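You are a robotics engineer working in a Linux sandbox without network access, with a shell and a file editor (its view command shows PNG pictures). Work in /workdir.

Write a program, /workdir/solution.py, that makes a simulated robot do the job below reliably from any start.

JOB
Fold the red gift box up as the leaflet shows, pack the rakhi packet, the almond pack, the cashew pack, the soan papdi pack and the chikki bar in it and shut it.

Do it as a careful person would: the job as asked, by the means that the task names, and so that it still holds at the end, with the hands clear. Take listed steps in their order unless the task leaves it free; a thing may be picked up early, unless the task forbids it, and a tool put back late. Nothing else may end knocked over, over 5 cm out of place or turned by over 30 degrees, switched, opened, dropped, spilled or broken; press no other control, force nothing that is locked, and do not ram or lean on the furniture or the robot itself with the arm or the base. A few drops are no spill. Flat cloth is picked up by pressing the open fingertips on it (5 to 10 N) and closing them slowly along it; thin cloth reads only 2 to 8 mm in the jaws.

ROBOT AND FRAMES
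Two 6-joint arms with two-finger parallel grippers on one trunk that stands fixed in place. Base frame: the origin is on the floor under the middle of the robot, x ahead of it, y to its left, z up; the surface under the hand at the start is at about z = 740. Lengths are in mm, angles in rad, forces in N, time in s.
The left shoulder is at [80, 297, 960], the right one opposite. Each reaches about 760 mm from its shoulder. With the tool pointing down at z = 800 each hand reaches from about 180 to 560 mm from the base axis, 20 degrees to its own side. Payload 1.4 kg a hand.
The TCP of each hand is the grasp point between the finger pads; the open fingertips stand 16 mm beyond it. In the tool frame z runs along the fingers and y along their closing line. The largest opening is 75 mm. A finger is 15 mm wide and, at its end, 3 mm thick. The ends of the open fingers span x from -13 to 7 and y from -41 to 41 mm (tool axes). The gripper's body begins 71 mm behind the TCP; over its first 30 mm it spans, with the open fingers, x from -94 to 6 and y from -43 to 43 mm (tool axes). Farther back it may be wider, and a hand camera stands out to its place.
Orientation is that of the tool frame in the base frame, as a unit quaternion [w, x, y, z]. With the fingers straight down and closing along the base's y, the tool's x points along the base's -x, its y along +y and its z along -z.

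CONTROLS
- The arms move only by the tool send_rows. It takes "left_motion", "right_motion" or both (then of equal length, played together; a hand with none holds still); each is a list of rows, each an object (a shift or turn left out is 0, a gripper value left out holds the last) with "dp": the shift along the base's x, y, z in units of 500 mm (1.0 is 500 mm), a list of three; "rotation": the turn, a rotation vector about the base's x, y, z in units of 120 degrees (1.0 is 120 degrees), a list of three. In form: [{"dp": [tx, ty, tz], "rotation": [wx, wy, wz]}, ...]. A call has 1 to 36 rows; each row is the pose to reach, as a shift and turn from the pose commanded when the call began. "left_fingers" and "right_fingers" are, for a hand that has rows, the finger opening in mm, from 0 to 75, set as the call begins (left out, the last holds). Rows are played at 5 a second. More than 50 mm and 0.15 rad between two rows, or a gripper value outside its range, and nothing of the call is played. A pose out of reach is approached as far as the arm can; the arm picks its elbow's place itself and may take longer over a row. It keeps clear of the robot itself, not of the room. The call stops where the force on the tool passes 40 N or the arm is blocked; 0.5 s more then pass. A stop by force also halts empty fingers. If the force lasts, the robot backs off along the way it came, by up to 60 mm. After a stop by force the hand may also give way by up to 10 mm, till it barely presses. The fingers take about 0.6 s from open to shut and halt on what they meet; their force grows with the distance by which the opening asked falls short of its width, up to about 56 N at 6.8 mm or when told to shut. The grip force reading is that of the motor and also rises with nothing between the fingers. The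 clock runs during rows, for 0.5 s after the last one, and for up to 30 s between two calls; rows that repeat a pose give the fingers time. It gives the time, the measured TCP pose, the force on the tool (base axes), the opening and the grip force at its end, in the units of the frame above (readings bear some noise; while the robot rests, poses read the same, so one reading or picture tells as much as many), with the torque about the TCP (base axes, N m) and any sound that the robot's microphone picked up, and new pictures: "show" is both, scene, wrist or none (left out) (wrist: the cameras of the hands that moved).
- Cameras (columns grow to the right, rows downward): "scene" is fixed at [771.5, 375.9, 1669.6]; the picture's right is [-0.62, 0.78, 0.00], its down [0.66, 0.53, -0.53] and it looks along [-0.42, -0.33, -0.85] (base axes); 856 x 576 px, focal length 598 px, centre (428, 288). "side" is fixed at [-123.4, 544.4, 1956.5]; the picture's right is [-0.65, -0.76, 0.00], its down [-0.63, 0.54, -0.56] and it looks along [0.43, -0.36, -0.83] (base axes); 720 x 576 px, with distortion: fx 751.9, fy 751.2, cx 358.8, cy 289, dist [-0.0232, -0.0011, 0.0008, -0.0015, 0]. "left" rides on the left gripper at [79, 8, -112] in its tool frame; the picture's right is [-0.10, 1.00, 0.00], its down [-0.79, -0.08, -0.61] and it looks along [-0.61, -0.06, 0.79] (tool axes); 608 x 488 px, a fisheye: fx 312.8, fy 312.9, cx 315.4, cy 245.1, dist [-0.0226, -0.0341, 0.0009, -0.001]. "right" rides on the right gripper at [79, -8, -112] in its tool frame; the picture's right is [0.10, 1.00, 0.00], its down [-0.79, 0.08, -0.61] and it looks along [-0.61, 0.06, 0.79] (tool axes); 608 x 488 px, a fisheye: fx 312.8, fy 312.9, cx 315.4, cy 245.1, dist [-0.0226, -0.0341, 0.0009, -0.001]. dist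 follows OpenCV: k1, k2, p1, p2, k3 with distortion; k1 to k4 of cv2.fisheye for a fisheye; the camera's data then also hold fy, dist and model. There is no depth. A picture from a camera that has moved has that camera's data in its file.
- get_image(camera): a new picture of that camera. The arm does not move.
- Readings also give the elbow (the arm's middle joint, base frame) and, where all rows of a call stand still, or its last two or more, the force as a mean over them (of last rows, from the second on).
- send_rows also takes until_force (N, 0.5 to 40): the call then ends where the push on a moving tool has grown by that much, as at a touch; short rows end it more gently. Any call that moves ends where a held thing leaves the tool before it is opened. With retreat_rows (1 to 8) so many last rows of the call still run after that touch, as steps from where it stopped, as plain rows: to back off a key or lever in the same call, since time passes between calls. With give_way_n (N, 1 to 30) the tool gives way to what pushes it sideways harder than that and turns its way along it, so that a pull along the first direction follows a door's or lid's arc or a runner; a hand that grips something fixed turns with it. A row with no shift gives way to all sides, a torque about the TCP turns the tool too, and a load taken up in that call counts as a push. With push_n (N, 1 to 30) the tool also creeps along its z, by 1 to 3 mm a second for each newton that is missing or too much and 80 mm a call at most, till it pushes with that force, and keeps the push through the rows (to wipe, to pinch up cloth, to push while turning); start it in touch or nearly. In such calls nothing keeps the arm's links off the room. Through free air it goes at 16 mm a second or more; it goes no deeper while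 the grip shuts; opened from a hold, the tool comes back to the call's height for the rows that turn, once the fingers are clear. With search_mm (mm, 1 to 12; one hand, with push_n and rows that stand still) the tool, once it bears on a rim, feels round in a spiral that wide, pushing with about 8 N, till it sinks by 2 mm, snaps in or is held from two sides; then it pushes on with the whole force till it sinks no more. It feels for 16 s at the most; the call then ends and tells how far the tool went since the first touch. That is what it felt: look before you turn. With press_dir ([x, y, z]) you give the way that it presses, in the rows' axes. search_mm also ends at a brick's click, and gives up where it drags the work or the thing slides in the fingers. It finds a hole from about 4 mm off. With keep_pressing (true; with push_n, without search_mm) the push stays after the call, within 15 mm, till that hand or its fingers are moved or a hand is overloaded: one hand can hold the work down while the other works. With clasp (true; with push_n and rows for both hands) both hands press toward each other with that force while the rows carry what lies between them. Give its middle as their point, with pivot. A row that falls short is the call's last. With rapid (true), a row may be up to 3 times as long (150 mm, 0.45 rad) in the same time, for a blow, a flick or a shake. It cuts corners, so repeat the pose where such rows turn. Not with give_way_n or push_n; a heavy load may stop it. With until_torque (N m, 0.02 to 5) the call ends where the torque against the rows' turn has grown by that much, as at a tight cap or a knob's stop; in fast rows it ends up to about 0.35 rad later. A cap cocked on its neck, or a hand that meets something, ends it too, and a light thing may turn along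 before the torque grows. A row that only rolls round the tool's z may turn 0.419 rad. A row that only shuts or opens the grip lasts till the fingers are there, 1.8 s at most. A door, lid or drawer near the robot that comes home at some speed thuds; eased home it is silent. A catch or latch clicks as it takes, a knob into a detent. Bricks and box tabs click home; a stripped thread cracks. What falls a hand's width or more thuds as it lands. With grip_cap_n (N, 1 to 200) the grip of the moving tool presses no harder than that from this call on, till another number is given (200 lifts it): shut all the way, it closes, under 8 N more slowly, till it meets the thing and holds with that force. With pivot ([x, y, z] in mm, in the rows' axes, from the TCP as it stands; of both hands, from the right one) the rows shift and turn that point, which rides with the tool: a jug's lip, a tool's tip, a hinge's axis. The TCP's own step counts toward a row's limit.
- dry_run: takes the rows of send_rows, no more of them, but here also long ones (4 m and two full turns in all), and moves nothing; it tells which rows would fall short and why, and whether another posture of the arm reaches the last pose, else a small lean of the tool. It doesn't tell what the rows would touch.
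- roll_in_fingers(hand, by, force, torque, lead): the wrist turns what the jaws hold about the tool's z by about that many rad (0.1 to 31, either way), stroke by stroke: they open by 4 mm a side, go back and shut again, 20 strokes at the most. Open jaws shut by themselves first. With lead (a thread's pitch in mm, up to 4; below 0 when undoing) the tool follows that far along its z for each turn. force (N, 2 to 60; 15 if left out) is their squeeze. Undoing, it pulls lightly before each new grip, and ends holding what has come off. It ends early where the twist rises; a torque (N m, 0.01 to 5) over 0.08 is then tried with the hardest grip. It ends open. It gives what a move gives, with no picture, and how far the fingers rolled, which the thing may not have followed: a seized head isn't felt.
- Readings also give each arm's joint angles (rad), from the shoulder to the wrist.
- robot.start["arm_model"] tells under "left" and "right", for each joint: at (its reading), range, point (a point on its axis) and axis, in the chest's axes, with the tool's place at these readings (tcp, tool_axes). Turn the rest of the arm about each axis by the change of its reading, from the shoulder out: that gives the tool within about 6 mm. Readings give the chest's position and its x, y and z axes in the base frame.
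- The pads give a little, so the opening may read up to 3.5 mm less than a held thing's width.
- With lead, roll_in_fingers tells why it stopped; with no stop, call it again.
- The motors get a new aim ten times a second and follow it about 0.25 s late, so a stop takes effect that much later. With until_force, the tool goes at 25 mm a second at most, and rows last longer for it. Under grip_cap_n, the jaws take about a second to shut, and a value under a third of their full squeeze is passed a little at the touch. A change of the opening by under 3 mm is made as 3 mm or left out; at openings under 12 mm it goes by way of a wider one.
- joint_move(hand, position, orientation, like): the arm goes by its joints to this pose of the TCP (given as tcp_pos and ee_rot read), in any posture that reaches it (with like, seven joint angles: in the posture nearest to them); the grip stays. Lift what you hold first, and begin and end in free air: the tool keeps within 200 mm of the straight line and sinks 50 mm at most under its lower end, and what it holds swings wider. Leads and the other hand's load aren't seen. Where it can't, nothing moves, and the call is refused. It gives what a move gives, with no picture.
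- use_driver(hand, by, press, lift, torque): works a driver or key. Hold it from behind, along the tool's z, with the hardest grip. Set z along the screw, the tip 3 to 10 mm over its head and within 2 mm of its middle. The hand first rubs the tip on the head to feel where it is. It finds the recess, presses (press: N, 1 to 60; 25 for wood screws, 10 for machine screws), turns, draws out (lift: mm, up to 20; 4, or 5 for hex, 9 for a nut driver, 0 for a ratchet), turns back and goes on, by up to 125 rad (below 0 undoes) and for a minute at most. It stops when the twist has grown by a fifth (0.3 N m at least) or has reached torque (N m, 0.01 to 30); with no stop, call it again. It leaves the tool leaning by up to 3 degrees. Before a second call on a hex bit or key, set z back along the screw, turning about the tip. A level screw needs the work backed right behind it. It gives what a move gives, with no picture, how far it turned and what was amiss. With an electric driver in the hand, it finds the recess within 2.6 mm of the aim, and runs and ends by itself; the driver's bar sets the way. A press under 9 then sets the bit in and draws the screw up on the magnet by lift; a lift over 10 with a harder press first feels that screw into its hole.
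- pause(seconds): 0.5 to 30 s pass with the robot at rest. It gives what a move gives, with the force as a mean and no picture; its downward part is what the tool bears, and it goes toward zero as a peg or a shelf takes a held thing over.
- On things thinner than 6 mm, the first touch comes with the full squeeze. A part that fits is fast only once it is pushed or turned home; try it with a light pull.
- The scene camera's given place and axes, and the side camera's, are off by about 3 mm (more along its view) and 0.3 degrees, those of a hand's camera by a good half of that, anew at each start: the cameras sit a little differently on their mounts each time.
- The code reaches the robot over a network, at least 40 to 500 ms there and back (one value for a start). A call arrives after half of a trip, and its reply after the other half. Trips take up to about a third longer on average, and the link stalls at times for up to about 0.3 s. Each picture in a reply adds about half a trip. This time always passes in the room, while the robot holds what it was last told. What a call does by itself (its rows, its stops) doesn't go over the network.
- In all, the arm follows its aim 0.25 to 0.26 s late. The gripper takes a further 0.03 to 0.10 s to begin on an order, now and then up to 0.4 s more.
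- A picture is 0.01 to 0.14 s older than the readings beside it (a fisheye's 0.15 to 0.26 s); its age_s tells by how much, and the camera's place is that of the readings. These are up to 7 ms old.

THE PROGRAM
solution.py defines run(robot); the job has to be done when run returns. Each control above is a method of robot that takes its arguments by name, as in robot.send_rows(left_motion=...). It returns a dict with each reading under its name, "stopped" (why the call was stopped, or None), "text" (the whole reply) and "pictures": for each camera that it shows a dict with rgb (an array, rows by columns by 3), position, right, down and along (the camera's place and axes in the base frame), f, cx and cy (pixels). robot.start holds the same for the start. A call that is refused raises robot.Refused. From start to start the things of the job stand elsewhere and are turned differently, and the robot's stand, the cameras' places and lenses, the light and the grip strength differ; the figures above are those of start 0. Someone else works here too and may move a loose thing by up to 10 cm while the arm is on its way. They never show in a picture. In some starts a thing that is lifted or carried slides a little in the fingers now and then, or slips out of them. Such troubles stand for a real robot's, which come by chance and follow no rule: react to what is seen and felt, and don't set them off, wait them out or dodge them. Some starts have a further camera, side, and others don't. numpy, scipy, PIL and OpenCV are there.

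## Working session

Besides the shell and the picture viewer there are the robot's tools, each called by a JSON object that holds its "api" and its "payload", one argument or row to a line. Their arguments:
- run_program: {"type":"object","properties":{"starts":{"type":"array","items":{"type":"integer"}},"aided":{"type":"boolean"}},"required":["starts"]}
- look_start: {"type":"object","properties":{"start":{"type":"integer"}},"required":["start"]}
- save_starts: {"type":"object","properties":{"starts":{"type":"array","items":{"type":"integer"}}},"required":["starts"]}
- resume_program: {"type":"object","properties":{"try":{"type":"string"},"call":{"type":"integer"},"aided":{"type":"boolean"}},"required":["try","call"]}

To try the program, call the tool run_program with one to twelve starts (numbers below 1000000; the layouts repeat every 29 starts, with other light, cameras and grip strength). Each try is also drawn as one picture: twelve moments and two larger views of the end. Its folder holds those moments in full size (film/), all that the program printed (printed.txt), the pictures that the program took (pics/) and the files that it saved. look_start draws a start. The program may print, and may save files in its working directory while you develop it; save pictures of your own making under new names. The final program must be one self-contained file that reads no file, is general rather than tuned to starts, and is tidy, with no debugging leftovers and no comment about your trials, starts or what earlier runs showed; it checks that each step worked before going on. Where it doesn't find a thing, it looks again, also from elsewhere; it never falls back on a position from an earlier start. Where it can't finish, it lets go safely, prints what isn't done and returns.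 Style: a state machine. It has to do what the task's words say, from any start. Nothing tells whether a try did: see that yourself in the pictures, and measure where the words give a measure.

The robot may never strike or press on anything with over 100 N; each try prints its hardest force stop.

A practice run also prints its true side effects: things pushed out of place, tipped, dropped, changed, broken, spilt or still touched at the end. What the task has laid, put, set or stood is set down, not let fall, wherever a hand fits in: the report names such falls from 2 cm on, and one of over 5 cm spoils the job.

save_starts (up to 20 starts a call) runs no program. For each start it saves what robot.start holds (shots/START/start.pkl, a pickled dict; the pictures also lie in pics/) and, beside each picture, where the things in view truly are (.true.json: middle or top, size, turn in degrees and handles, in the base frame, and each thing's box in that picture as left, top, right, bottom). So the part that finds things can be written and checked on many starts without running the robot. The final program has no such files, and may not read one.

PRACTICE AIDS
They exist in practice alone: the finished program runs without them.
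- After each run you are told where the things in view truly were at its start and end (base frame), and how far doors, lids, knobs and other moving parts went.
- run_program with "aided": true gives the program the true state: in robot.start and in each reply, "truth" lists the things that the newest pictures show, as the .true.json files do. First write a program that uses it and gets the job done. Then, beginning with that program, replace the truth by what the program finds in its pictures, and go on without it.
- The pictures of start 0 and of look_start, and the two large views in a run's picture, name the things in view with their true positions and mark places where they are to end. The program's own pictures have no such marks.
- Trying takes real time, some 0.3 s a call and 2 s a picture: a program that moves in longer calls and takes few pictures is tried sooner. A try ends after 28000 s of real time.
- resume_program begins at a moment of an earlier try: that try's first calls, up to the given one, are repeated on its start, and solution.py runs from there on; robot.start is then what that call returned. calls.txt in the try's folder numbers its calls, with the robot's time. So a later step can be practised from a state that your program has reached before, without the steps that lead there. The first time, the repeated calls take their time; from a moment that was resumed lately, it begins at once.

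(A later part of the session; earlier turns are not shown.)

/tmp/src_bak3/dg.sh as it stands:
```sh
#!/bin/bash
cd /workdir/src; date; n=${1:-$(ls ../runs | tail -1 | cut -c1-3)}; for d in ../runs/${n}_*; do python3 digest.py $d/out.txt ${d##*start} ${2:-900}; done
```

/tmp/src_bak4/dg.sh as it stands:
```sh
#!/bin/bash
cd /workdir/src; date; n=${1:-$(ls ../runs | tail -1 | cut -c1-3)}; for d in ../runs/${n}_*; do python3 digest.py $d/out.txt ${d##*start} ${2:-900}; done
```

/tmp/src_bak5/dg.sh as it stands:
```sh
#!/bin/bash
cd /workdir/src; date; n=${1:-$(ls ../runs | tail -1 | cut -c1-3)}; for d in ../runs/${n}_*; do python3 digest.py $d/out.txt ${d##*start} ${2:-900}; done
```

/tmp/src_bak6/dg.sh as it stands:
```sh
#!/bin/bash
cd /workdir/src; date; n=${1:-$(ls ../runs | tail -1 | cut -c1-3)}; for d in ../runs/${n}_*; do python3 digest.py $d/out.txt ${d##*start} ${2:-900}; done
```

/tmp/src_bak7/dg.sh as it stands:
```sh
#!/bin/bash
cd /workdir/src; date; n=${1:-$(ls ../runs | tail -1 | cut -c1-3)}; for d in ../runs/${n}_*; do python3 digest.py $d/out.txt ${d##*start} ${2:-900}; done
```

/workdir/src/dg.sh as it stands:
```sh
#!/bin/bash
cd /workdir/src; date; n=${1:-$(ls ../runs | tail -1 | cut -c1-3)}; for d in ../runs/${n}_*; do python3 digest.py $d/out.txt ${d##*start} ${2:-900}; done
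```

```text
truly, at the start (base frame, mm): red gift box middle [479.0, 5.0, 741.0], turned 179.0 degrees; rakhi packet middle [337.0, 292.0, 748.0], turned -92.0 degrees; red gift box inside top [479.0, 3.0, 743.0], turned 179.0 degrees; almond pack middle [432.0, 383.0, 750.0], turned 160.0 degrees; cashew pack middle [711.0, 219.0, 750.0], turned -159.0 degrees; soan papdi pack middle [524.0, 281.0, 750.0], turned -178.0 degrees; chikki bar middle [322.0, -445.0, 748.0], turned -1.0 degrees; red gift box right front ear middle [352.0, 119.0, 741.0], turned to -0.0 degrees (shut 90.0, open 0.0); red gift box inner wall middle [481.0, 178.0, 741.0], turned to -0.0 degrees (shut 90.0, open 0.0); red gift box wall top middle [481.0, 148.0, 741.0], turned to -0.0 degrees (shut 90.0, open 0.0); red gift box right back ear middle [350.0, -106.0, 741.0], turned to 0.0 degrees (shut 90.0, open 0.0); red gift box front wall middle [481.0, 118.0, 741.0], turned to -0.0 degrees (shut 90.0, open 0.0); red gift box right side middle [351.0, 7.0, 741.0], turned to 0.0 degrees (shut 90.0, open 0.0); red gift box right lid wing middle [358.0, -218.0, 741.0], turned to 0.0 degrees (shut 90.0, open 0.0); red gift box back wall middle [478.0, -108.0, 741.0], turned to -0.0 degrees (shut 90.0, open 0.0); red gift box lid middle [476.0, -216.0, 741.0], turned to 0.0 degrees (shut 90.0, open 0.0)
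truly, at the end (base frame, mm): red gift box middle [383.0, 35.0, 741.0], turned -177.0 degrees; red gift box wall top middle [379.0, 118.0, 795.0], turned to 80.7 degrees (shut 90.0, open 0.0); red gift box front wall middle [379.0, 122.0, 768.0], turned to 89.5 degrees (shut 90.0, open 0.0); red gift box inner wall middle [379.0, 115.0, 770.0], turned to 98.4 degrees (shut 90.0, open 0.0); red gift box lid flap middle [380.0, 110.0, 772.0], turned to 87.3 degrees (shut 90.0, open 0.0); red gift box right back ear middle [315.0, -52.0, 768.0], turned to 89.5 degrees (shut 90.0, open 0.0); red gift box back wall middle [387.0, -53.0, 768.0], turned to 87.6 degrees (shut 90.0, open 0.0); red gift box lid middle [384.0, 28.0, 794.0], turned to 92.4 degrees (shut 90.0, open 0.0); red gift box right lid wing middle [287.0, 27.0, 774.0], turned to 92.2 degrees (shut 90.0, open 0.0); red gift box right side middle [282.0, 30.0, 768.0], turned to 89.6 degrees (shut 90.0, open 0.0); red gift box left side middle [485.0, 40.0, 768.0], turned to 89.6 degrees (shut 90.0, open 0.0)
truly, parts that move: red gift box right front ear turns from 90 (shut) to 0 (open) degrees: -0 at the start, -78.8 to 172 on the way, 89.6 at the end; red gift box inner wall turns from 90 (shut) to 0 (open) degrees: -0 at the start, -0 to 110.8 on the way, 98.4 at the end; red gift box wall top turns from 90 (shut) to 0 (open) degrees: -0 at the start, -0 to 98.3 on the way, 80.7 at the end; red gift box right back ear turns from 90 (shut) to 0 (open) degrees: 0 at the start, -76.9 to 172 on the way, 89.5 at the end; red gift box front wall turns from 90 (shut) to 0 (open) degrees: -0 at the start, -0.3 to 90.5 on the way, 89.5 at the end; red gift box right side turns from 90 (shut) to 0 (open) degrees: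 0 at the start, 0 to 161.4 on the way, 89.6 at the end; red gift box right lid wing turns from 90 (shut) to 0 (open) degrees: 0 at the start, 0 to 172 on the way, 92.2 at the end; red gift box back wall turns from 90 (shut) to 0 (open) degrees: -0 at the start, -3.7 to 90.5 on the way, 87.6 at the end
Trouble: stopped in row 4 (left hand): the force on the tool passed its limit at 40 N (the readings are from after the stop); the commanded pose is now the measured one
The box is folded, packed and shut.

start 1017: the program ran to its end; ended at 939 s after 465 calls; force stops 0; side effects: none; picture: runs/078_start1017/film.png
truly, at the start (base frame, mm): red gift box middle [480.0, 141.0, 741.0], turned 149.0 degrees; rakhi packet middle [525.0, 489.0, 748.0], turned -24.0 degrees; red gift box inside top [480.0, 140.0, 743.0], turned 149.0 degrees; almond pack middle [557.0, 329.0, 753.0], turned 178.0 degrees; cashew pack middle [378.0, 386.0, 750.0], turned -137.0 degrees; soan papdi pack middle [689.0, 343.0, 750.0], turned 165.0 degrees; chikki bar middle [562.0, -331.0, 748.0], turned -140.0 degrees; red gift box right lid wing middle [264.0, 9.0, 741.0], turned to 0.0 degrees (shut 90.0, open 0.0); red gift box lid middle [366.0, -49.0, 741.0], turned to 0.0 degrees (shut 90.0, open 0.0); red gift box lid flap middle [313.0, -137.0, 741.0], turned to 0.0 degrees (shut 90.0, open 0.0); red gift box right back ear middle [313.0, 111.0, 741.0], turned to 0.0 degrees (shut 90.0, open 0.0); red gift box back wall middle [422.0, 44.0, 741.0], turned to 0.0 degrees (shut 90.0, open 0.0); red gift box left lid wing middle [465.0, -112.0, 741.0], turned to 0.0 degrees (shut 90.0, open 0.0); red gift box right side middle [371.0, 207.0, 741.0],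 turned to 0.0 degrees (shut 90.0, open 0.0); red gift box left back ear middle [532.0, -22.0, 741.0], turned to 0.0 degrees (shut 90.0, open 0.0); red gift box right front ear middle [429.0, 303.0, 742.0], turned to -0.0 degrees (shut 90.0, open 0.0)
truly, at the end (base frame, mm): red gift box middle [388.0, 56.0, 741.0], turned -179.0 degrees; red gift box wall top middle [386.0, 140.0, 795.0], turned to 81.3 degrees (shut 90.0, open 0.0); red gift box front wall middle [386.0, 143.0, 768.0], turned to 89.5 degrees (shut 90.0, open 0.0); red gift box inner wall middle [387.0, 136.0, 769.0], turned to 97.8 degrees (shut 90.0, open 0.0); red gift box right side middle [286.0, 55.0, 768.0], turned to 89.7 degrees (shut 90.0, open 0.0); red gift box lid middle [388.0, 49.0, 791.0], turned to 94.4 degrees (shut 90.0, open 0.0); red gift box right lid wing middle [292.0, 51.0, 771.0], turned to 91.9 degrees (shut 90.0, open 0.0); red gift box right back ear middle [317.0, -28.0, 768.0], turned to 89.5 degrees (shut 90.0, open 0.0); red gift box back wall middle [389.0, -31.0, 768.0], turned to 87.8 degrees (shut 90.0, open 0.0); red gift box left side middle [489.0, 58.0, 768.0], turned to 89.7 degrees (shut 90.0, open 0.0)
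truly, parts that move: red gift box right lid wing turns from 90 (shut) to 0 (open) degrees: 0 at the start, 0 to 172 on the way, 91.9 at the end; red gift box lid turns from 90 (shut) to 0 (open) degrees: 0 at the start, -1.6 to 94.5 on the way, 94.4 at the end; red gift box lid flap turns from 90 (shut) to 0 (open) degrees: 0 at the start, 0 to 150.5 on the way, 85.4 at the end; red gift box right back ear turns from 90 (shut) to 0 (open) degrees: 0 at the start, -75.2 to 171.6 on the way, 89.5 at the end; red gift box back wall turns from 90 (shut) to 0 (open) degrees: 0 at the start, -3 to 90.5 on the way, 87.8 at the end; red gift box left lid wing turns from 90 (shut) to 0 (open) degrees: 0 at the start, 0 to 172 on the way, 94.3 at the end; red gift box right side turns from 90 (shut) to 0 (open) degrees: 0 at the start, -0.2 to 161.3 on the way, 89.7 at the end; red gift box left back ear turns from 90 (shut) to 0 (open) degrees: 0 at the start, -76 to 164.8 on the way, 84.6 at the end
The box is folded, packed and shut.

start 1018: the program ran to its end; ended at 1064 s after 419 calls; force stops 0; side effects: none; picture: runs/078_start1018/film.png
truly, at the start (base frame, mm): red gift box middle [471.0, 51.0, 741.0], turned -168.0 degrees; rakhi packet middle [327.0, 381.0, 748.0], turned 61.0 degrees; red gift box inside top [471.0, 49.0, 743.0], turned -168.0 degrees; almond pack middle [468.0, 396.0, 750.0], turned 22.0 degrees; cashew pack middle [441.0, 301.0, 750.0], turned -155.0 degrees; soan papdi pack middle [593.0, 425.0, 750.0], turned 56.0 degrees; chikki bar middle [512.0, -354.0, 748.0], turned 160.0 degrees; red gift box inner wall middle [436.0, 220.0, 741.0], turned to -0.0 degrees (shut 90.0, open 0.0); red gift box wall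 top middle [442.0, 191.0, 741.0], turned to -0.0 degrees (shut 90.0, open 0.0); red gift box front wall middle [448.0, 162.0, 741.0], turned to -0.0 degrees (shut 90.0, open 0.0); red gift box right front ear middle [323.0, 135.0, 741.0], turned to -0.0 degrees (shut 90.0, open 0.0); red gift box right lid wing middle [401.0, -193.0, 741.0], turned to 0.0 degrees (shut 90.0, open 0.0); red gift box left front ear middle [573.0, 187.0, 741.0], turned to -0.0 degrees (shut 90.0, open 0.0); red gift box lid flap middle [536.0, -267.0, 741.0], turned to 0.0 degrees (shut 90.0, open 0.0); red gift box right side middle [345.0, 25.0, 741.0], turned to 0.0 degrees (shut 90.0, open 0.0); red gift box lid middle [515.0, -166.0, 741.0], turned to 0.0 degrees (shut 90.0, open 0.0)
truly, at the end (base frame, mm): red gift box middle [387.0, 50.0, 741.0], turned -178.0 degrees; red gift box wall top middle [385.0, 134.0, 795.0], turned to 82.0 degrees (shut 90.0, open 0.0); red gift box front wall middle [385.0, 137.0, 768.0], turned to 89.5 degrees (shut 90.0, open 0.0); red gift box lid flap middle [385.0, 126.0, 775.0], turned to 88.1 degrees (shut 90.0, open 0.0); red gift box inner wall middle [385.0, 130.0, 769.0], turned to 97.2 degrees (shut 90.0, open 0.0); red gift box right lid wing middle [292.0, 44.0, 775.0], turned to 94.6 degrees (shut 90.0, open 0.0); red gift box lid middle [387.0, 43.0, 796.0], turned to 91.6 degrees (shut 90.0, open 0.0); red gift box right side middle [286.0, 48.0, 768.0], turned to 90.4 degrees (shut 90.0, open 0.0); red gift box back wall middle [389.0, -37.0, 768.0], turned to 87.6 degrees (shut 90.0, open 0.0); red gift box left lid wing middle [482.0, 50.0, 775.0], turned to 97.0 degrees (shut 90.0, open 0.0); red gift box left side middle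 [488.0, 53.0, 768.0], turned to 90.0 degrees (shut 90.0, open 0.0)
truly, parts that move: red gift box inner wall turns from 90 (shut) to 0 (open) degrees: -0 at the start, -0.3 to 107.5 on the way, 97.2 at the end; red gift box wall top turns from 90 (shut) to 0 (open) degrees: -0 at the start, -0 to 98.4 on the way, 82 at the end; red gift box front wall turns from 90 (shut) to 0 (open) degrees: -0 at the start, -0.3 to 90.5 on the way, 89.5 at the end; red gift box right front ear turns from 90 (shut) to 0 (open) degrees: -0 at the start, -78.9 to 170.1 on the way, 89.6 at the end; red gift box right lid wing turns from 90 (shut) to 0 (open) degrees: 0 at the start, 0 to 172 on the way, 94.6 at the end; red gift box left front ear turns from 90 (shut) to 0 (open) degrees: -0 at the start, -77.5 to 167.9 on the way, 89.6 at the end; red gift box lid flap turns from 90 (shut) to 0 (open) degrees: 0 at the start, 0 to 155.4 on the way, 88.1 at the end; red gift box right side turns from 90 (shut) to 0 (open) degrees: 0 at the start, 0 to 161.6 on the way, 90.4 at the end
The box is folded, packed and shut.

start 1019: the program ran to its end; ended at 900 s after 458 calls; force stops 0; side effects: none; picture: runs/078_start1019/film.png
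truly, at the start (base frame, mm): red gift box middle [511.0, 121.0, 741.0], turned -166.0 degrees; rakhi packet middle [768.0, 241.0, 748.0], turned -104.0 degrees; red gift box inside top [512.0, 120.0, 743.0], turned -166.0 degrees; almond pack middle [418.0, 408.0, 750.0], turned -21.0 degrees; cashew pack middle [494.0, 289.0, 753.0], turned -11.0 degrees; soan papdi pack middle [623.0, 465.0, 750.0], turned -134.0 degrees; chikki bar middle [558.0, -393.0, 748.0], turned -139.0 degrees; red gift box right back ear middle [414.0, -18.0, 741.0], turned to 0.0 degrees (shut 90.0, open 0.0); red gift box right side middle [387.0, 91.0, 741.0], turned to -0.0 degrees (shut 90.0, open 0.0); red gift box right lid wing middle [451.0, -125.0, 741.0], turned to 0.0 degrees (shut 90.0, open 0.0); red gift box right front ear middle [360.0, 200.0, 742.0], turned to -0.0 degrees (shut 90.0, open 0.0); red gift box back wall middle [538.0, 12.0, 741.0], turned to 0.0 degrees (shut 90.0, open 0.0); red gift box lid middle [564.0, -93.0, 741.0], turned to 0.0 degrees (shut 90.0, open 0.0); red gift box front wall middle [484.0, 231.0, 741.0], turned to -0.0 degrees (shut 90.0, open 0.0); red gift box lid flap middle [589.0, -194.0, 741.0], turned to 0.0 degrees (shut 90.0, open 0.0); red gift box wall top middle [477.0, 260.0, 741.0], turned to 0.0 degrees (shut 90.0, open 0.0)
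truly, at the end (base frame, mm): red gift box wall top middle [399.0, 133.0, 795.0], turned to 81.0 degrees (shut 90.0, open 0.0); red gift box front wall middle [399.0, 136.0, 768.0], turned to 89.5 degrees (shut 90.0, open 0.0); red gift box inner wall middle [399.0, 129.0, 769.0], turned to 98.1 degrees (shut 90.0, open 0.0); red gift box lid flap middle [400.0, 124.0, 772.0], turned to 87.4 degrees (shut 90.0, open 0.0); red gift box right lid wing middle [306.0, 42.0, 774.0], turned to 92.1 degrees (shut 90.0, open 0.0); red gift box right side middle [301.0, 45.0, 768.0], turned to 89.6 degrees (shut 90.0, open 0.0); red gift box lid middle [403.0, 42.0, 794.0], turned to 92.3 degrees (shut 90.0, open 0.0); red gift box right back ear middle [333.0, -37.0, 768.0], turned to 89.5 degrees (shut 90.0, open 0.0); red gift box back wall middle [406.0, -39.0, 768.0], turned to 87.6 degrees (shut 90.0, open 0.0); red gift box left side middle [504.0, 53.0, 768.0], turned to 89.6 degrees (shut 90.0, open 0.0)
truly, parts that move: red gift box right back ear turns from 90 (shut) to 0 (open) degrees: 0 at the start, -78.9 to 172 on the way, 89.5 at the end; red gift box right side turns from 90 (shut) to 0 (open) degrees: -0 at the start, -0.1 to 161.5 on the way, 89.6 at the end; red gift box right lid wing turns from 90 (shut) to 0 (open) degrees: 0 at the start, 0 to 172 on the way, 92.1 at the end; red gift box right front ear turns from 90 (shut) to 0 (open) degrees: -0 at the start, -76.7 to 168 on the way, 89.6 at the end; red gift box back wall turns from 90 (shut) to 0 (open) degrees: 0 at the start, -4.8 to 90.5 on the way, 87.6 at the end; red gift box lid turns from 90 (shut) to 0 (open) degrees: 0 at the start, -1.6 to 93.5 on the way, 92.3 at the end; red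 gift box front wall turns from 90 (shut) to 0 (open) degrees: -0 at the start, -0.3 to 90.6 on the way, 89.5 at the end; red gift box lid flap turns from 90 (shut) to 0 (open) degrees: 0 at the start, 0 to 155.5 on the way, 87.4 at the end
The box is folded, packed and shut.

start 1020: the program ran to its end; ended at 1040 s after 526 calls; force stops 0; side effects: none; picture: runs/078_start1020/film.png
truly, at the start (base frame, mm): red gift box middle [414.0, 66.0, 741.0], turned -165.0 degrees; rakhi packet middle [273.0, 323.0, 748.0], turned 95.0 degrees; red gift box inside top [414.0, 65.0, 743.0], turned -165.0 degrees; almond pack middle [575.0, 325.0, 750.0], turned -105.0 degrees; cashew pack middle [341.0, 450.0, 750.0], turned -84.0 degrees; soan papdi pack middle [472.0, 391.0, 750.0], turned -17.0 degrees; chikki bar middle [453.0, -343.0, 748.0], turned 175.0 degrees; red gift box right side middle [290.0, 33.0, 741.0], turned to 0.0 degrees (shut 90.0, open 0.0); red gift box right back ear middle [320.0, -76.0, 741.0], turned to 0.0 degrees (shut 90.0, open 0.0); red gift box right front ear middle [261.0, 141.0, 741.0], turned to -0.0 degrees (shut 90.0, open 0.0); red gift box inner wall middle [368.0, 233.0, 741.0], turned to -0.0 degrees (shut 90.0, open 0.0); red gift box back wall middle [443.0, -43.0, 741.0], turned to -0.0 degrees (shut 90.0, open 0.0); red gift box right lid wing middle [359.0, -181.0, 741.0], turned to 0.0 degrees (shut 90.0, open 0.0); red gift box wall top middle [376.0, 205.0, 741.0], turned to -0.0 degrees (shut 90.0, open 0.0); red gift box front wall middle [384.0, 176.0, 741.0], turned to -0.0 degrees (shut 90.0, open 0.0); red gift box lid middle [472.0, -147.0, 741.0], turned to 0.0 degrees (shut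 90.0, open 0.0)
truly, at the end (base frame, mm): red gift box middle [397.0, 159.0, 741.0], turned 177.0 degrees; rakhi packet middle [397.0, 112.0, 751.0], turned 178.0 degrees; red gift box inside top [397.0, 157.0, 743.0], turned 177.0 degrees; almond pack middle [439.0, 182.0, 753.0], turned 178.0 degrees; cashew pack middle [359.0, 184.0, 753.0], turned 177.0 degrees; soan papdi pack middle [439.0, 178.0, 773.0], turned -92.0 degrees; chikki bar middle [393.0, 110.0, 768.0], turned 176.0 degrees; red gift box wall top middle [400.0, 242.0, 795.0], turned to 82.7 degrees (shut 90.0, open 0.0); red gift box right front ear middle [328.0, 245.0, 769.0], turned to 89.6 degrees (shut 90.0, open 0.0); red gift box front wall middle [400.0, 245.0, 768.0], turned to 89.5 degrees (shut 90.0, open 0.0); red gift box inner wall middle [400.0, 238.0, 769.0], turned to 96.5 degrees (shut 90.0, open 0.0); red gift box right side middle [295.0, 163.0, 768.0], turned to 88.8 degrees (shut 90.0, open 0.0); red gift box right lid wing middle [294.0, 52.0, 864.0], turned to 87.0 degrees (shut 90.0, open 0.0); red gift box lid flap middle [391.0, 39.0, 954.0], turned to 55.0 degrees (shut 90.0, open 0.0); red gift box right back ear middle [320.0, 77.0, 769.0], turned to 87.6 degrees (shut 90.0, open 0.0); red gift box left side middle [498.0, 154.0, 768.0], turned to 89.1 degrees (shut 90.0, open 0.0)
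truly, parts that move: red gift box right side turns from 90 (shut) to 0 (open) degrees: 0 at the start, 0 to 161.5 on the way, 88.8 at the end; red gift box right back ear turns from 90 (shut) to 0 (open) degrees: 0 at the start, -78.9 to 171.1 on the way, 87.6 at the end; red gift box right front ear turns from 90 (shut) to 0 (open) degrees: -0 at the start, -76.4 to 172 on the way, 89.6 at the end; red gift box inner wall turns from 90 (shut) to 0 (open) degrees: -0 at the start, -0.4 to 110 on the way, 96.5 at the end; red gift box back wall turns from 90 (shut) to 0 (open) degrees: -0 at the start, -5.2 to 90.5 on the way, 42.8 at the end; red gift box right lid wing turns from 90 (shut) to 0 (open) degrees: 0 at the start, 0 to 172 on the way, 87 at the end; red gift box wall top turns from 90 (shut) to 0 (open) degrees: -0 at the start, -0 to 98.2 on the way, 82.7 at the end; red gift box front wall turns from 90 (shut) to 0 (open) degrees: -0 at the start, -0.2 to 90.5 on the way, 89.5 at the end
Trouble: stopped in row 5 (right hand): the held thing left the tool; the commanded pose is now the measured one
Trouble: the carton does not look as expected
Not done: shutting the lid

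start 1021: the program ran to its end; ended at 1215 s after 574 calls; force stops 0; side effects: none; picture: runs/078_start1021/film.png
truly, at the start (base frame, mm): red gift box middle [408.0, 64.0, 741.0], turned 173.0 degrees; rakhi packet middle [564.0, 270.0, 748.0], turned -96.0 degrees; red gift box inside top [408.0, 62.0, 743.0], turned 173.0 degrees; almond pack middle [342.0, 358.0, 750.0], turned 127.0 degrees; cashew pack middle [659.0, 236.0, 750.0], turned -14.0 degrees; soan papdi pack middle [456.0, 421.0, 750.0], turned 147.0 degrees; chikki bar middle [420.0, -424.0, 748.0], turned -81.0 degrees; red gift box lid flap middle [371.0, -258.0, 741.0], turned to 0.0 degrees (shut 90.0, open 0.0); red gift box right lid wing middle [265.0, -146.0, 741.0], turned to 0.0 degrees (shut 90.0, open 0.0); red gift box lid middle [383.0, -156.0, 741.0], turned to 0.0 degrees (shut 90.0, open 0.0); red gift box left lid wing middle [499.0, -172.0, 741.0], turned to 0.0 degrees (shut 90.0, open 0.0); red gift box inner wall middle [428.0, 236.0, 741.0], turned to -0.0 degrees (shut 90.0, open 0.0); red gift box right front ear middle [293.0, 191.0, 741.0], turned to -0.0 degrees (shut 90.0, open 0.0); red gift box back wall middle [395.0, -48.0, 741.0], turned to -0.0 degrees (shut 90.0, open 0.0); red gift box right back ear middle [268.0, -33.0, 741.0], turned to 0.0 degrees (shut 90.0, open 0.0); red gift box wall top middle [424.0, 206.0, 741.0], turned to -0.0 degrees (shut 90.0, open 0.0)
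truly, at the end (base frame, mm): red gift box middle [386.0, 173.0, 741.0], turned -178.0 degrees; rakhi packet middle [383.0, 126.0, 751.0], turned -178.0 degrees; red gift box inside top [386.0, 171.0, 743.0], turned -178.0 degrees; almond pack middle [419.0, 191.0, 753.0], turned -177.0 degrees; cashew pack middle [342.0, 187.0, 753.0], turned 0.0 degrees; soan papdi pack middle [417.0, 187.0, 773.0], turned 94.0 degrees; chikki bar middle [380.0, 125.0, 768.0], turned -2.0 degrees; red gift box wall top middle [384.0, 256.0, 795.0], turned to 82.7 degrees (shut 90.0, open 0.0); red gift box front wall middle [384.0, 260.0, 768.0], turned to 89.5 degrees (shut 90.0, open 0.0); red gift box inner wall middle [384.0, 252.0, 769.0], turned to 96.5 degrees (shut 90.0, open 0.0); red gift box right side middle [284.0, 170.0, 768.0], turned to 88.8 degrees (shut 90.0, open 0.0); red gift box right lid wing middle [292.0, 66.0, 864.0], turned to 89.6 degrees (shut 90.0, open 0.0); red gift box lid flap middle [389.0, 65.0, 954.0], turned to 55.6 degrees (shut 90.0, open 0.0); red gift box left side middle [488.0, 176.0, 768.0], turned to 88.9 degrees (shut 90.0, open 0.0); red gift box right back ear middle [316.0, 87.0, 769.0], turned to 88.8 degrees (shut 90.0, open 0.0); red gift box lid middle [390.0, 48.0, 860.0], turned to 45.1 degrees (shut 90.0, open 0.0)
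truly, parts that move: red gift box lid flap turns from 90 (shut) to 0 (open) degrees: 0 at the start, 0 to 114.2 on the way, 55.6 at the end; red gift box right lid wing turns from 90 (shut) to 0 (open) degrees: 0 at the start, 0 to 172 on the way, 89.6 at the end; red gift box lid turns from 90 (shut) to 0 (open) degrees: 0 at the start, -1.3 to 86.4 on the way, 45.1 at the end; red gift box left lid wing turns from 90 (shut) to 0 (open) degrees: 0 at the start, 0 to 172 on the way, 92.7 at the end; red gift box inner wall turns from 90 (shut) to 0 (open) degrees: -0 at the start, -0.3 to 107.3 on the way, 96.5 at the end; red gift box right front ear turns from 90 (shut) to 0 (open) degrees: -0 at the start, -78.8 to 172 on the way, 89.6 at the end; red gift box back wall turns from 90 (shut) to 0 (open) degrees: -0 at the start, -5.6 to 90.5 on the way, 44.5 at the end; red gift box right back ear turns from 90 (shut) to 0 (open) degrees: 0 at the start, -78.7 to 172 on the way, 88.8 at the end
Trouble: the carton does not look as expected
Trouble: the carton does not lie as expected
Trouble: the carton does not look as expected
Not done: shutting the lid
```

```bash
cd /workdir/src; ./dg.sh 078 600; ls ../runs/078_start1013; cat ../runs/078_start1013/printed.txt | tail; tail -12 ../runs/078_start1013/out.txt | cut -c1-200; tail -3 ../runs/078_start1013/calls.txt | cut -c1-300; dmesg 2>/dev/null | tail -5; free -m
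```

```text
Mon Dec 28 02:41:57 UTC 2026
1010 ^Kr ^Al slide slide slide pI pW+ pS+ fS+ dragl pS- pS- pS- pS- fS- EARS sS- sS+ fFr tuck dragl fW+ pW- fW- pF fF fB ^Rl ^Al ^Cl ^Sl ^Kr shut OK 1115
1011 ^Al ^Sl ^Rl slide slide pI pW+ pS+ fS+ [gone ['chikki bar']] dragl pS- fS- EARS sS- sS+ fFr tuck dragl fW+ pW- fW- pF fF fB ^Rl ^Al [HEARD r 2 (left held thing left the tool; the co] [STOP r 2 (left held thing left the tool; the com] [TROUBLE r 2 (left held thing left the tool; the ] ^Al drawCl ^Cl ^Sl ^Kr shut OK 1069
1012 ^Sl slide slide pI pW+ pS+ fS+ pS- fS- EARS sS- sS+ fFr tuck dragl fW+ pW- fW- [STOP None ['right hand out of reach, approached ] [STOP None ['right hand out of reach, approached ] [TROUBLE a pose is out of the arm's reach] [STOP None ['left hand out of reach, approached a] [STOP None ['left hand out of reach, approached a] [STOP None ['left hand out of reach, approached a] [STOP None ['left hand out of reach, approached a] pF fF fB ^Rl ^Rl ^Al ^Al ^Cl ^Sl ^Kr shut OK 862
1013 ^Kr slide
1014 ^Kr ^Sl slide slide pI pW+ pS+ [STOP r 6 (left F 40 N (the readings are from aft] fS+ dragl pS- fS- EARS sS- sS+ fFr tuck dragl fW+ fW+ pW- fW- pF fF fB ^Rl ^Al ^Cl ^Sl ^Kr shut OK 879
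1015 ^Kr ^Rl ^Al slide pI pW+ pS+ fS+ dragl pS- pS- [STOP r 6 (left arm was blocked (hand on somethin] fS- EARS sS- sS+ fFr tuck [HEARD r 3 (left held thing left the tool; the co] [STOP r 3 (left held thing left the tool; the com] [HEARD r 2 (left held thing left the tool; the co] [STOP r 2 (left held thing left the tool; the com] [HEARD r 3 (left held thing left the tool; the co] [STOP r 3 (left held thing left the tool; the com] dragl fW+ pW- fW- pF fF fB ^Rl ^Al ^Cl ^Sl ^Kr shut OK 974
1016 ^Rl ^Sl slide slide pI pW+ pS+ fS+ dragl pS- fS- [STOP r 4 (left F 40 N (the readings are from aft] [TROUBLE r 4 (left F 40 N (the readings are from ] fS- EARS sS- sS+ fFr tuck dragl fW+ pW- fW- pF fF [OOR fold the back wall up] [relocate (-12, -25, 0) 0.64] dragl fB ^Rl ^Al drawCl ^Cl ^Sl ^Kr shut OK 1084
1017 drawKr ^Al ^Kr slide slide slide pI pW+ pS+ fS+ dragl pS- fS- EARS sS- sS+ fFr tuck dragl fW+ pW- fW- pF fF fB ^Rl ^Al ^Cl drawSl ^Sl ^Kr shut OK 939
1018 ^Kr slide slide pI pW+ pS+ fS+ dragl pS- fS- EARS sS- sS+ fFr tuck [HEARD r 5 (left held thing left the tool; the co] [STOP r 5 (left held thing left the tool; the com] dragl fW+ pW- fW- pF fF fB ^Rl ^Al ^Cl ^Sl ^Kr shut OK 1063
1019 ^Cl slide slide pI pW+ pS+! fS+ dragl pS- pS- [STOP r 6 (left arm was blocked (hand on somethin] fS- EARS sS- sS+ fFr tuck dragl fW+ fW+ pW- fW- pF fF fB drawRl! drawRl ^Rl ^Al ^Cl ^Sl drawKr ^Kr shut OK 899
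1020 ^Kr slide pI pW+ pS+ fS+ dragl pS- fS- EARS sS- sS+ fFr tuck [HEARD r 2 (left held thing left the tool; the co] [STOP r 2 (left held thing left the tool; the com] [HEARD r 2 (left held thing left the tool; the co] [STOP r 2 (left held thing left the tool; the com] dragl fW+ pW- fW- pF fF fB ^Rl ^Al ^Cl ^Sl ^Kr [HEARD r 5 (right held thing left the tool; the c] [STOP r 5 (right held thing left the tool; the co] [TROUBLE r 5 (right held thing left the tool; the] ^Kr shut shut [TROUBLE the carton does not look as expected] END SHUT t 1039.9
1021 ^Rl slide slide pI pW+ pS+ fS+ dragl pS- fS- EARS sS- sS+ fFr tuck dragl fW+ pW- fW- pF fF fB ^Rl ^Al ^Cl ^Sl ^Kr shut shut [TROUBLE the carton does not look as expected] dragl [TROUBLE the carton does not lie as expected] dragl dragl shut [TROUBLE the carton does not look as expected] END SHUT t 1214.9
calls.txt
ck_23.pkl
ck_32.pkl
ck_8.pkl
film
film.png
log.pkl
out.txt
pics
printed.txt
solution.py
23 CK SIDES [432.  94.] -173 
23 t=57 SLIDE THE BLANK  left score 1.74 at [  2. -60.  19.] z [-0.21, -0.03, -0.98] x [-1.0, -0.1, 0.2] | right score 1.67 at [  1. 214.  19.] z [-0.17, 0.11, -0.98] x [-0.8, 0.5, 0.2] gap 96
25 see right 113/128  [-2.5 -3.5] 0.1 
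26   press right 8 [-3.2 -0.5  7.5]
27   press left 8 [-0.3  0.2  6.6]
28   slid [39.7 33.   0.4] aim [39.8 31.2  4. ] w 50.0 g 0.1 F [ 1. -5.  6.] tr 27 0.04  [411.0, 37.0, 741.0] -177.0 
28   slid [ 72.3 306.8  -1.4] aim [ 70.6 300.7   4. ] w 49.0 g 1.8 F [-4. -2.  6.] tr 30 0.10  [411.0, 37.0, 741.0] -177.0 
28 predicted [412.9  27. ] -177.64791845417068
30 see right 120/123  [-3.  -3.3] 0.1 
31 see scene 183/189  [-2.1 -3.6] 0.0 
32 see side 245/247  [-2.1 -3.6] -0.0 
32 CK SIDES [409.  32.] -177 
30 76.3 s send_rows
31 76.8 s get_image
32 77.2 s get_image
               total        used        free      shared  buff/cache   available
Mem:            3984         391        3564          13         280        3593
Swap:              0           0           0
```

```bash
cd /workdir; for s in 1020 1021; do echo == $s; awk '/SHUT THE LID/{f=1} f' runs/078_start$s/out.txt | grep -v "^[0-9]* *\(scan\|settle\)" | cut -c1-230 | head -44; done
```

```text
== 1020
413 t=808 SHUT THE LID  right score 0.88 at [ -0. 319.  58.] z [-0.01, 0.47, -0.88] x [-1.0, -0.0, 0.0] | left score 1.92 at [  -0. -101.   53.] z [0.02, -0.59, -0.81] x [-1.0, -0.0, 0.0] gap 52
414 TRAIL right [ 4.1 -1.2  9.5] 0.5501310629290164
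415 see left 153/161  [-0.9 -1.1] -0.4 top=88/80 inner=90/99
416 see left 145/154  [-0.9 -1.1] -0.4 top=88/80 inner=90/99
418   stop [ 1.4  1.4 42. ] aim [ 3.  0. 40.] w 0.0 g 41.1 F [-0.  0.  2.] tr 5 0.01 front=90 top=80 inner=99 side+=90 fore+=90 side-=89 [389.0, 47.0, 741.0] -178.0 
421   ajar [-100.3    0.2  105.3] aim [-97.2  -0.   98.2] w 0.0 g 41.8 F [ 0. -1.  2.] tr 20 0.04 back=90 lid=60 flap=78 wing+=92 wing-=95 [389.0, 48.0, 741.0] -178.0 
422 see left 37/43  [-1.4 -2. ] -0.2 top=88/82 inner=90/97
425   push [-24.8  -0.1  97.6] aim [-21.   0.  95.] w 0.0 g 41.6 F [ 2. -0. -1.] tr 5 0.02 front=90 top=82 inner=97 fore+=90 [389.0, 48.0, 741.0] -178.0 
425   push [-99.8   1.1 104.4] aim [-97.1   0.5  98.2] w 0.0 g 41.8 F [-0.  1.  2.] tr 19 0.04 back=89 lid=62 flap=107 wing+=92 wing-=95 [389.0, 48.0, 741.0] -178.0 
426   in [-18.8  -1.   72.4] aim [-14.   0.  69.] w 0.0 g 41.2 F [0. 0. 1.] tr 3 0.02 front=90 top=82 inner=97 fore+=90 [389.0, 47.0, 741.0] -178.0 
426   in [-104.3    0.8   83.1] aim [-104.    -0.    78.7] w 0.0 g 41.7 F [-0.  1.  2.] tr 21 0.05 back=86 lid=77 flap=103 wing+=92 wing-=94 [389.0, 47.0, 741.0] -178.0 
427   out [-104.4    0.8   82.9] aim [-104.    -0.    78.7] w 0.0 g 41.3 F [-0. -0.  2.] tr 21 0.05 back=86 lid=77 flap=79 wing+=92 wing-=94 [389.0, 47.0, 741.0] -178.0 
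428   light 46 [-108.5    1.1   59.7] aim [-107.1   -0.    54.4] w 0.0 g 40.9 F [-0. -0.  4.] tr 32 0.08 back=89 lid=86 flap=45 wing+=92 wing-=94 [389.0, 47.0, 741.0] -178.0 
429   home [-106.     0.3   52.5] aim [-107.1   -0.    54.4] w 0.0 g 41.8 F [-2.  2. 13.] tr 74 0.22 back=88 lid=90 flap=10 wing+=92 wing-=94 [389.0, 47.0, 741.0] -178.0 
430 see right 35/71 LOW [-1.4 -1. ] -0.2 top=88/82 inner=90/97 back=90/84 lid=90/65 flap=90/40 wing-=90/94
430   free [-105.6   -0.8  116.9] aim [-107.1   -0.   114.4] w 0.0 g 41.6 F [-0.  1. -1.] tr 5 0.02 back=84 lid=65 flap=40 wing+=92 wing-=94 [389.0, 47.0, 741.0] -178.0 
433 see scene 46/56  [-1.2 -1.9] -0.3 top=88/82 inner=90/97 back=90/50 lid=89/50 flap=90/40
434 see side 42/53  [-1.  -1.4] -0.3 top=88/82 inner=90/97 back=89/50 lid=90/50 flap=90/40
435 see left 52/60  [-0.9 -1.2] -0.3 top=88/82 inner=90/97 back=89/50 lid=90/50 flap=90/40
436 see scene 46/55  [-1.  -1.4] -0.3 top=88/82 inner=90/97 back=90/50 lid=90/50 flap=90/40
437 see side 42/53  [-0.9 -1.2] -0.3 top=88/82 inner=90/97 back=89/50 lid=90/50 flap=90/40
437 CK SHUT [388.  46.] -178 front=88 top=88 inner=90 back=50 lid=50 flap=95 side+=89 fore+=90 aft+=88 wing+=89 side-=88 fore-=89 aft-=85 wing-=91
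438 see left 65/88  [-0.6 -1.2] -0.2 top=88/82 inner=90/97 flap=83/40
439 see left 89/91  [-0.6 -1.1] -0.2 top=88/82 inner=90/97 flap=85/40
440 see left 73/79  [-0.7 -1.2] -0.2 top=88/82 inner=90/97 flap=88/40
441 see right 36/62 LOW [-0.7 -1.2] -0.2 top=88/82 flap=88/40
442 see right 3/14 LOW [-0.7 -1.2] -0.2 top=88/82 inner=90/97 flap=88/40
443 see right 13/47 LOW [-0.7 -1.2] -0.2 top=88/82 inner=90/97 flap=88/40
444 see scene 103/109  [-0.6 -1.1] -0.2 top=88/82 inner=90/97 flap=90/40
445 see side 72/80  [-0.5 -1.1] -0.2 top=88/82 inner=90/97 flap=90/40
445 t=866 SHUT THE LID  right score 1.94 at [ -0. 133. 175.] z [-0.01, 0.47, -0.88] x [-1.0, -0.0, 0.0] | left score 1.91 at [  -0. -101.   53.] z [0.02, -0.59, -0.81] x [-1.0, -0.0, 0.0] gap 47
447 see right 14/64 LOW [-0.5 -1.1] -0.2 top=88/82 inner=90/97 flap=90/40
448 see scene 83/88  [-0.5 -1. ] -0.2 top=88/82 inner=90/97 flap=91/40
449 see side 71/80  [-0.4 -1. ] -0.2 top=88/82 inner=90/97 flap=91/40
450 see left 112/126  [-0.4 -1.1] -0.2 top=88/82 inner=90/97 flap=92/40
452   stop [ 2.7 -3.1 40.9] aim [ 3. -0. 40.] w 0.0 g 35.1 F [ 1. -0.  1.] tr 5 0.02 front=90 top=82 inner=97 side+=90 side-=89 [389.0, 47.0, 741.0] -178.0 
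454   ajar [-66.4   4.2 146.4] aim [-97.2  -0.   98.2] w 0.0 g 39.9 F [16. -2. 19.] tr 69 0.04 lid=60 flap=40 wing+=90 wing-=94 [393.0, 66.0, 741.0] -177.0 
455 see left 23/40 LOW [  0.8 -72.8] -1.4 top=88/83 inner=90/96 back=89/64 lid=63/59 flap=92/40
458   push [-21.1  -0.8  99.7] aim [-21.   0.  95.] w 0.0 g 35.3 F [6. 2. 2.] tr 12 0.04 front=90 top=83 inner=96 side+=89 [396.0, 123.0, 741.0] 180.0 
458   push [-102.4    3.4  123.3] aim [-96.9  -4.3  98.2] w 0.0 g 40.1 F [ 4. -0.  9.] tr 39 0.08 back=62 lid=60 flap=45 wing+=88 wing-=93 [396.0, 123.0, 741.0] 180.0 
459   in [-18.9  -1.   71.7] aim [-14.  -0.  69.] w 0.0 g 35.5 F [ 0. -0.  0.] tr 6 0.02 top=83 inner=96 side+=89 [400.0, 143.0, 741.0] 179.0 
459   in [-109.1    8.5  102.8] aim [-104.    -0.    78.7] w 0.0 g 39.9 F [ 2. -0.  7.] tr 39 0.08 back=62 lid=60 flap=57 wing+=88 wing-=93 [400.0, 143.0, 741.0] 179.0 
460   out [-107.7    9.   100.1] aim [-104.    -0.    78.7] w 0.0 g 40.0 F [2. 0. 6.] tr 37 0.07 back=62 lid=60 flap=57 wing+=88 wing-=93 [400.0, 143.0, 741.0] 179.0 
461   light 49 [-109.     8.7   97. ] aim [-107.1   -0.    54.4] w 0.0 g 40.2 F [ 7. -0. 14.] tr 68 0.13 back=63 lid=60 flap=57 wing+=88 wing-=93 [400.0, 143.0, 741.0] 179.0 
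== 1021
397 t=832 SHUT THE LID  right score 1.87 at [ -0. 318.  55.] z [-0.03, 0.64, -0.77] x [-1.0, -0.1, 0.0] | left score 1.92 at [  -0. -101.   53.] z [0.03, -0.59, -0.81] x [-1.0, -0.1, 0.0] gap 55
399 see left 150/159  [-0.2 -5.2] -0.1 top=89/81 inner=90/98 flap=62/57
400 see left 155/167  [-0.3 -5.1] -0.1 top=89/81 inner=90/98 flap=62/57
401   stop [ 3.4  0.5 40.3] aim [ 3.  -0.  39.9] w 0.0 g 45.5 F [0. 0. 1.] tr 5 0.02 front=90 top=81 inner=98 side+=89 fore+=90 side-=89 [382.0, 68.0, 741.0] -177.0 
404   ajar [-98.1  -1.2  97.4] aim [-97.2  -0.   98.2] w 0.0 g 44.5 F [-0.  1.  2.] tr 12 0.03 back=90 lid=64 flap=57 wing+=94 wing-=96 [382.0, 68.0, 741.0] -177.0 
405 see left 31/46  [-0.5 -4.5] 0.2 top=89/81 inner=90/98 flap=62/57
406   push [-22.4  -0.6  92.6] aim [-21.   -0.   91.1] w 0.0 g 46.0 F [2. 1. 2.] tr 8 0.03 front=90 top=81 inner=98 fore+=90 [382.0, 62.0, 741.0] -177.0 
406   push [-96.7  -0.5  95.4] aim [-96.5   0.1  98.2] w 0.0 g 45.1 F [ 2. -2.  3.] tr 10 0.02 back=85 lid=72 flap=88 wing+=94 wing-=96 [382.0, 62.0, 741.0] -177.0 
407   in [-17.6  -0.8  71.6] aim [-14.   -0.   68.9] w 0.0 g 45.3 F [1. 0. 0.] tr 4 0.02 front=90 top=81 inner=98 fore+=90 [382.0, 56.0, 741.0] -177.0 
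407   in [-100.    -1.3   71.8] aim [-104.    -0.    78.7] w 0.0 g 45.2 F [1. 0. 2.] tr 10 0.02 back=87 lid=83 flap=62 wing+=94 wing-=95 [382.0, 56.0, 741.0] -177.0 
408   out [-100.2   -1.4   71.7] aim [-104.    -0.    78.7] w 0.0 g 45.9 F [ 2. -1.  1.] tr 10 0.02 back=87 lid=83 flap=58 wing+=94 wing-=95 [382.0, 56.0, 741.0] -177.0 
409   light 39 [-103.4   -1.5   58.5] aim [-107.1   -0.    54.4] w 0.0 g 45.6 F [ 3. -1.  7.] tr 31 0.06 back=90 lid=86 flap=33 wing+=94 wing-=95 [382.0, 56.0, 741.0] -177.0 
411 see right 46/62  [-0.3  0.3] -0.7 top=89/81 inner=89/98 back=47/51 lid=41/50
411   free [190.4   5.9 101.3] aim [189.6   4.6 103.2] w 0.0 g 45.5 F [ 0. -1. -1.] tr 6 0.01 back=51 lid=50 wing+=94 wing-=95 [382.0, 56.0, 741.0] -177.0 
414 see scene 44/83 LOW [-0.5 -0.8] -1.4 top=89/81 inner=89/98 lid=42/50 flap=61/45
415 see side 43/60  [-0.6 -1.4] -1.0 top=89/81 inner=89/98 lid=43/50 flap=60/45
416 see left 92/100  [-0.8 -4.4] -0.3 top=89/81 inner=90/98 lid=44/50 flap=60/45
417 see scene 72/81  [-1.  -4.1] -0.6 top=89/81 inner=90/98 back=55/51 lid=44/50 flap=59/45
418 see side 50/52  [-1.  -3.8] -0.5 top=89/81 inner=90/98 back=55/51 lid=44/50 flap=59/45
418 CK SHUT [381.  52.] -178 front=88 top=89 inner=90 back=55 lid=44 flap=59 side+=89 fore+=90 aft+=90 wing+=94 side-=89 fore-=90 aft-=87 wing-=94
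419 see left 55/63  [-1.2 -4.1] -0.5 top=89/81 inner=90/98 lid=44/50
420 see left 69/92  [-1.  -4.1] -0.4 top=89/81 inner=90/98 lid=44/50
421 see left 102/108  [-1.1 -4.2] -0.3 top=89/81 inner=90/98 back=55/51 lid=45/50 flap=50/45
422 see right 61/71  [-1.1 -4.2] -0.3 top=89/81 back=55/51 lid=45/50 flap=49/45
423 see right 29/31  [-1.1 -4.2] -0.3 top=89/81 inner=90/98 back=55/51 lid=45/50 flap=49/45
424 see right 22/29  [-1.1 -4.2] -0.3 top=89/81 inner=90/98 lid=45/50 flap=49/45
425 see scene 68/74  [-1.1 -4.1] -0.4 top=89/81 inner=90/98 lid=45/50 flap=49/45
426 see side 48/53  [-1.1 -4. ] -0.4 top=89/81 inner=90/98 lid=45/50 flap=49/45
426 t=896 SHUT THE LID  right score 1.94 at [ -0. 130. 177.] z [-0.02, 0.47, -0.88] x [-1.0, -0.0, 0.0] | left score 1.91 at [  -0. -101.   53.] z [0.03, -0.59, -0.81] x [-1.0, -0.0, 0.0] gap 47
428 see right 54/62  [-1.  -4.1] -0.3 top=89/81 inner=90/98 lid=45/50 flap=49/45
429 see left 128/139  [-1.1 -4. ] -0.3 top=89/81 inner=90/98 lid=46/50 flap=48/45
432   stop [ 1.9 -1.6 40.1] aim [ 3.   0.  39.9] w 0.0 g 40.9 F [ 2. -0.  1.] tr 7 0.01 front=90 top=81 inner=98 side+=89 side-=89 [382.0, 56.0, 741.0] -177.0 
434   ajar [-63.3   1.1 144.2] aim [-97.2  -0.   98.2] w 0.0 g 45.1 F [16. -3. 22.] tr 68 0.04 lid=59 flap=45 wing+=93 wing-=95 [385.0, 70.0, 741.0] -176.0 
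435 see left 20/40 LOW [ -1.1 -81. ] -0.3 top=89/83 inner=90/96 back=89/66 lid=64/58
436   push [-20.6  -0.4  98.2] aim [-21.   -0.   94.9] w 0.0 g 41.6 F [5. 5. 1.] tr 11 0.02 front=90 top=83 inner=96 [382.0, 133.0, 741.0] -177.0 
436   push [-92.6   5.3 109.4] aim [-97.2  -0.   98.2] w 0.0 g 44.9 F [5. 1. 8.] tr 25 0.04 back=60 lid=61 flap=56 wing+=92 wing-=95 [382.0, 133.0, 741.0] -177.0 
437   in [-19.6  -3.7  74.6] aim [-14.   -0.   68.9] w 0.0 g 41.0 F [2. 0. 1.] tr 8 0.02 front=90 top=83 inner=96 [384.0, 139.0, 741.0] -178.0 
437   in [-94.8   5.2 100.9] aim [-104.    -0.    78.7] w 0.0 g 45.2 F [ 6. -0. 10.] tr 39 0.05 back=60 lid=61 flap=85 wing+=92 wing-=95 [384.0, 139.0, 741.0] -178.0 
438   out [-102.2    4.4   91.4] aim [-104.    -0.    78.7] w 0.0 g 44.8 F [ 3. -1.  6.] tr 29 0.05 back=60 lid=61 flap=58 wing+=92 wing-=95 [384.0, 153.0, 741.0] -180.0 
439   light 107 [-94.8  -4.8  37. ] aim [-107.1   -0.    54.4] w 0.0 g 45.5 F [1. 0. 0.] tr 7 0.01 back=51 lid=50 wing+=92 [381.0, 181.0, 741.0] 180.0 
440   home [-69.4 -17.1  -2.4] aim [-107.1   -0.    54.4] w 0.0 g 45.5 F [ 0. -1.  2.] tr 7 0.02 back=51 lid=50 wing+=92 [381.0, 181.0, 741.0] 180.0 
441 see right 3/68 LOW [  -0.1 -130. ] 1.7 top=89/83 inner=90/96 back=90/52 lid=90/46 flap=90/57 wing-=90/95
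441   free [-106.1   -2.   110.9] aim [-107.1   -0.   114.4] w 0.0 g 46.0 F [ 2. -2. -1.] tr 10 0.02 back=52 lid=46 flap=57 wing+=92 wing-=95 [381.0, 182.0, 741.0] -179.0 
444 see scene 7/37 LOW [  -0.1 -130. ] 1.7 top=89/83 inner=90/96 lid=90/46 flap=90/57
```

```bash
cd /workdir/src; grep -n "def shut" -A48 h_fold.py; grep -n "def shut_step" -B1 -A40 g_steps.py
```

```text
233:    def shut(self):
234-        """Swings the lid down till it is ajar, lets the other hand push its flap in, and presses it home."""
235-        plan, guide = self.take_up(shut_step(self.tracker.angles))
236-        arm, pushes = plan.arm, plan.pushes @ self.tracker.box[:3, :3].T
237-        guide.arm.approach(guide.hover(), guide.tip)
238-        guide.arm.glide(guide.at(guide.poses[1]), tip=guide.tip, step=10, rest=0)
239-        note("stop", "front", guide.arm, guide.tip)  #DEV
240-        arm.glide(plan.at(plan.poses[1]), tip=plan.tip, rest=0)
241-        arm.glide(plan.at(plan.poses[2:-5]), pushes[:-5], plan.tip, step=12, rest=0)
242-        note("ajar", "back", arm, plan.tip)  #DEV
243-        self.tracker.loosen(2)
244-        self.tracker.assume_fold("back", rad(89), rad(2))
245-        self.tracker.assume_fold("lid", LID_AJAR - rad(92), rad(3))
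246-        expected, ajar = self.rig.origin("flap")[2, 3], place(arm.pose, plan.tip)[2]
247-        guide.arm.glide(guide.at(guide.poses[2:4]), tip=guide.tip, step=12, look=True)
248-        guide.arm.settle()
249-        first = shifted(guide.at(guide.poses[4]), Z * np.clip(self.rig.origin("flap")[2, 3] - expected, -8, 0))
250-        inward = -2 * self.rig.origin("front")[:3, 0]
251-        guide.arm.glide(first, inward, guide.tip, step=6, rest=0)
252-        note("push", "front", guide.arm, guide.tip); note("push", "back", arm, plan.tip)  #DEV
253-        t = np.linspace(0, 1, 9)[1:]
254-        self.rig.play({hand: hand.rows(self.tracker.joints(hand.hand, blend(hand.goal, last, t, tip))[0], push, tip)
255-                       for hand, last, push, tip in ((arm, plan.at(plan.poses[-3]), pushes[-3], plan.tip),
256-                                                     (guide.arm, guide.at(guide.poses[5]), inward, guide.tip))})
257-        note("in", "front", guide.arm, guide.tip); note("in", "back", arm, plan.tip)  #DEV
258-        guided = place(guide.arm.pose, guide.tip)[2] < TABLE + 81  # else the finger rides on the lid
259-        guide.arm.glide(guide.at(guide.poses[6]), tip=guide.tip, step=12, rest=0)
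260-        note("out", "back", arm, plan.tip)  #DEV
261-        if guided:
262-            arm.glide(plan.at(plan.poses[-2:]), -Z * 3.5, plan.tip, step=6)
263-        note(f"light {ajar - place(arm.pose, plan.tip)[2]:.0f}", "back", arm, plan.tip)  #DEV
264-        if ajar - place(arm.pose, plan.tip)[2] > 43:  # else the flap stands on the wall, and a press would bend it
265-            arm.glide(arm.goal, -Z * 12, plan.tip, rest=2)
266-            note("home", "back", arm, plan.tip)  #DEV
267-            angles = dict.fromkeys(LID, np.pi / 2)
268-        else:
269-            arm.glide(plan.at(plan.poses[-5:1:-1]), tip=plan.tip, step=15, rest=0)
270-            angles = {"back": rad(50), "lid": rad(48)}
271-        for name, angle in angles.items():
272-            self.tracker.assume_fold(name, angle, rad(4))
273-        self.tracker.loosen(4)
274-        self.let_go(plan, rest=1, look=True)
275-        note("free", "back", arm, plan.tip)  #DEV
276-
277-
210-
211:def shut_step(angles):
212-    """Pushing the lid over from behind with the tips of the shut fingers."""
213-    now, ways = min(angles["back"] + angles["lid"], LID_AJAR - rad(8)), []
214-    totals = np.r_[np.linspace(now, LID_AJAR, int((LID_AJAR - now) / rad(8)) + 2), rad([160, 163, 167, 173, 180])]
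215-    states = lid_states(angles, totals)
216-    lids = np.array([frames["lid"] @ PANELS["back"].crease for frames in states])
217-    turn = PANELS["back"].crease[:3, :3]
218-    pushes = np.interp(totals, rad([15, 100, 165]), [0, 1.3, 2.3])[:, None] * radial(totals + np.pi / 2) @ turn.T
219-    for lean, side, tilt, along in product(rad([40, 28]), (1, -1), TILTS, (-30, 0, 30)):
220-        R = turn @ stance(lean, side, tilt)
221-        tip = lowest_corner(R, side * 3)
222-        rim = np.maximum(totals, np.pi / 2 - lean + rad(10))
223-        depth = np.interp(totals, rad([60, 125]), [20, 55])  # sliding down the upright lid keeps the tray on the table
224-        points = place(lids, (216, along, -CARD / 2)) - depth[:, None] * radial(rim) @ turn.T
225-        points[:, 2] = np.maximum(points[:, 2], 6)
226-        clear = points[0] + Y * 22
227-        cost = abs(tilt) + abs(along) / 100 + (lean < 0.6) * (now < 0.8)
228-        ways.append(Way(frame([clear - 45 * R[:, 2], clear, *points], R, tip), tip, cost, pushes=pushes))
229-    return Step("shut the lid", "box", ways, 0, LID, guide_step())
230-
231-
232-def guide_step():
233-    """The shut fingers stand before the front wall as a stop, and then push the flap in behind that wall."""
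234-    ways, points = [], np.array([(22, 62), (3, 40), (24, 56), (22, 104), (-21, 95), (-14, 69), (26, 86)])
235-    for side, tilt, along in product((1, -1), TILTS, (-30, 0, 30)):
236-        R = stance(rad(36), side, tilt)
237-        tip = lowest_corner(R, side * 3)
238-        ways.append(Way(frame(np.insert(points, 1, along, 1), R, tip), tip, abs(tilt) + abs(along) / 100))
239-    return Step("guide the flap", "front", ways, 0, family("front") + ["fore+", "fore-"])
240-
```

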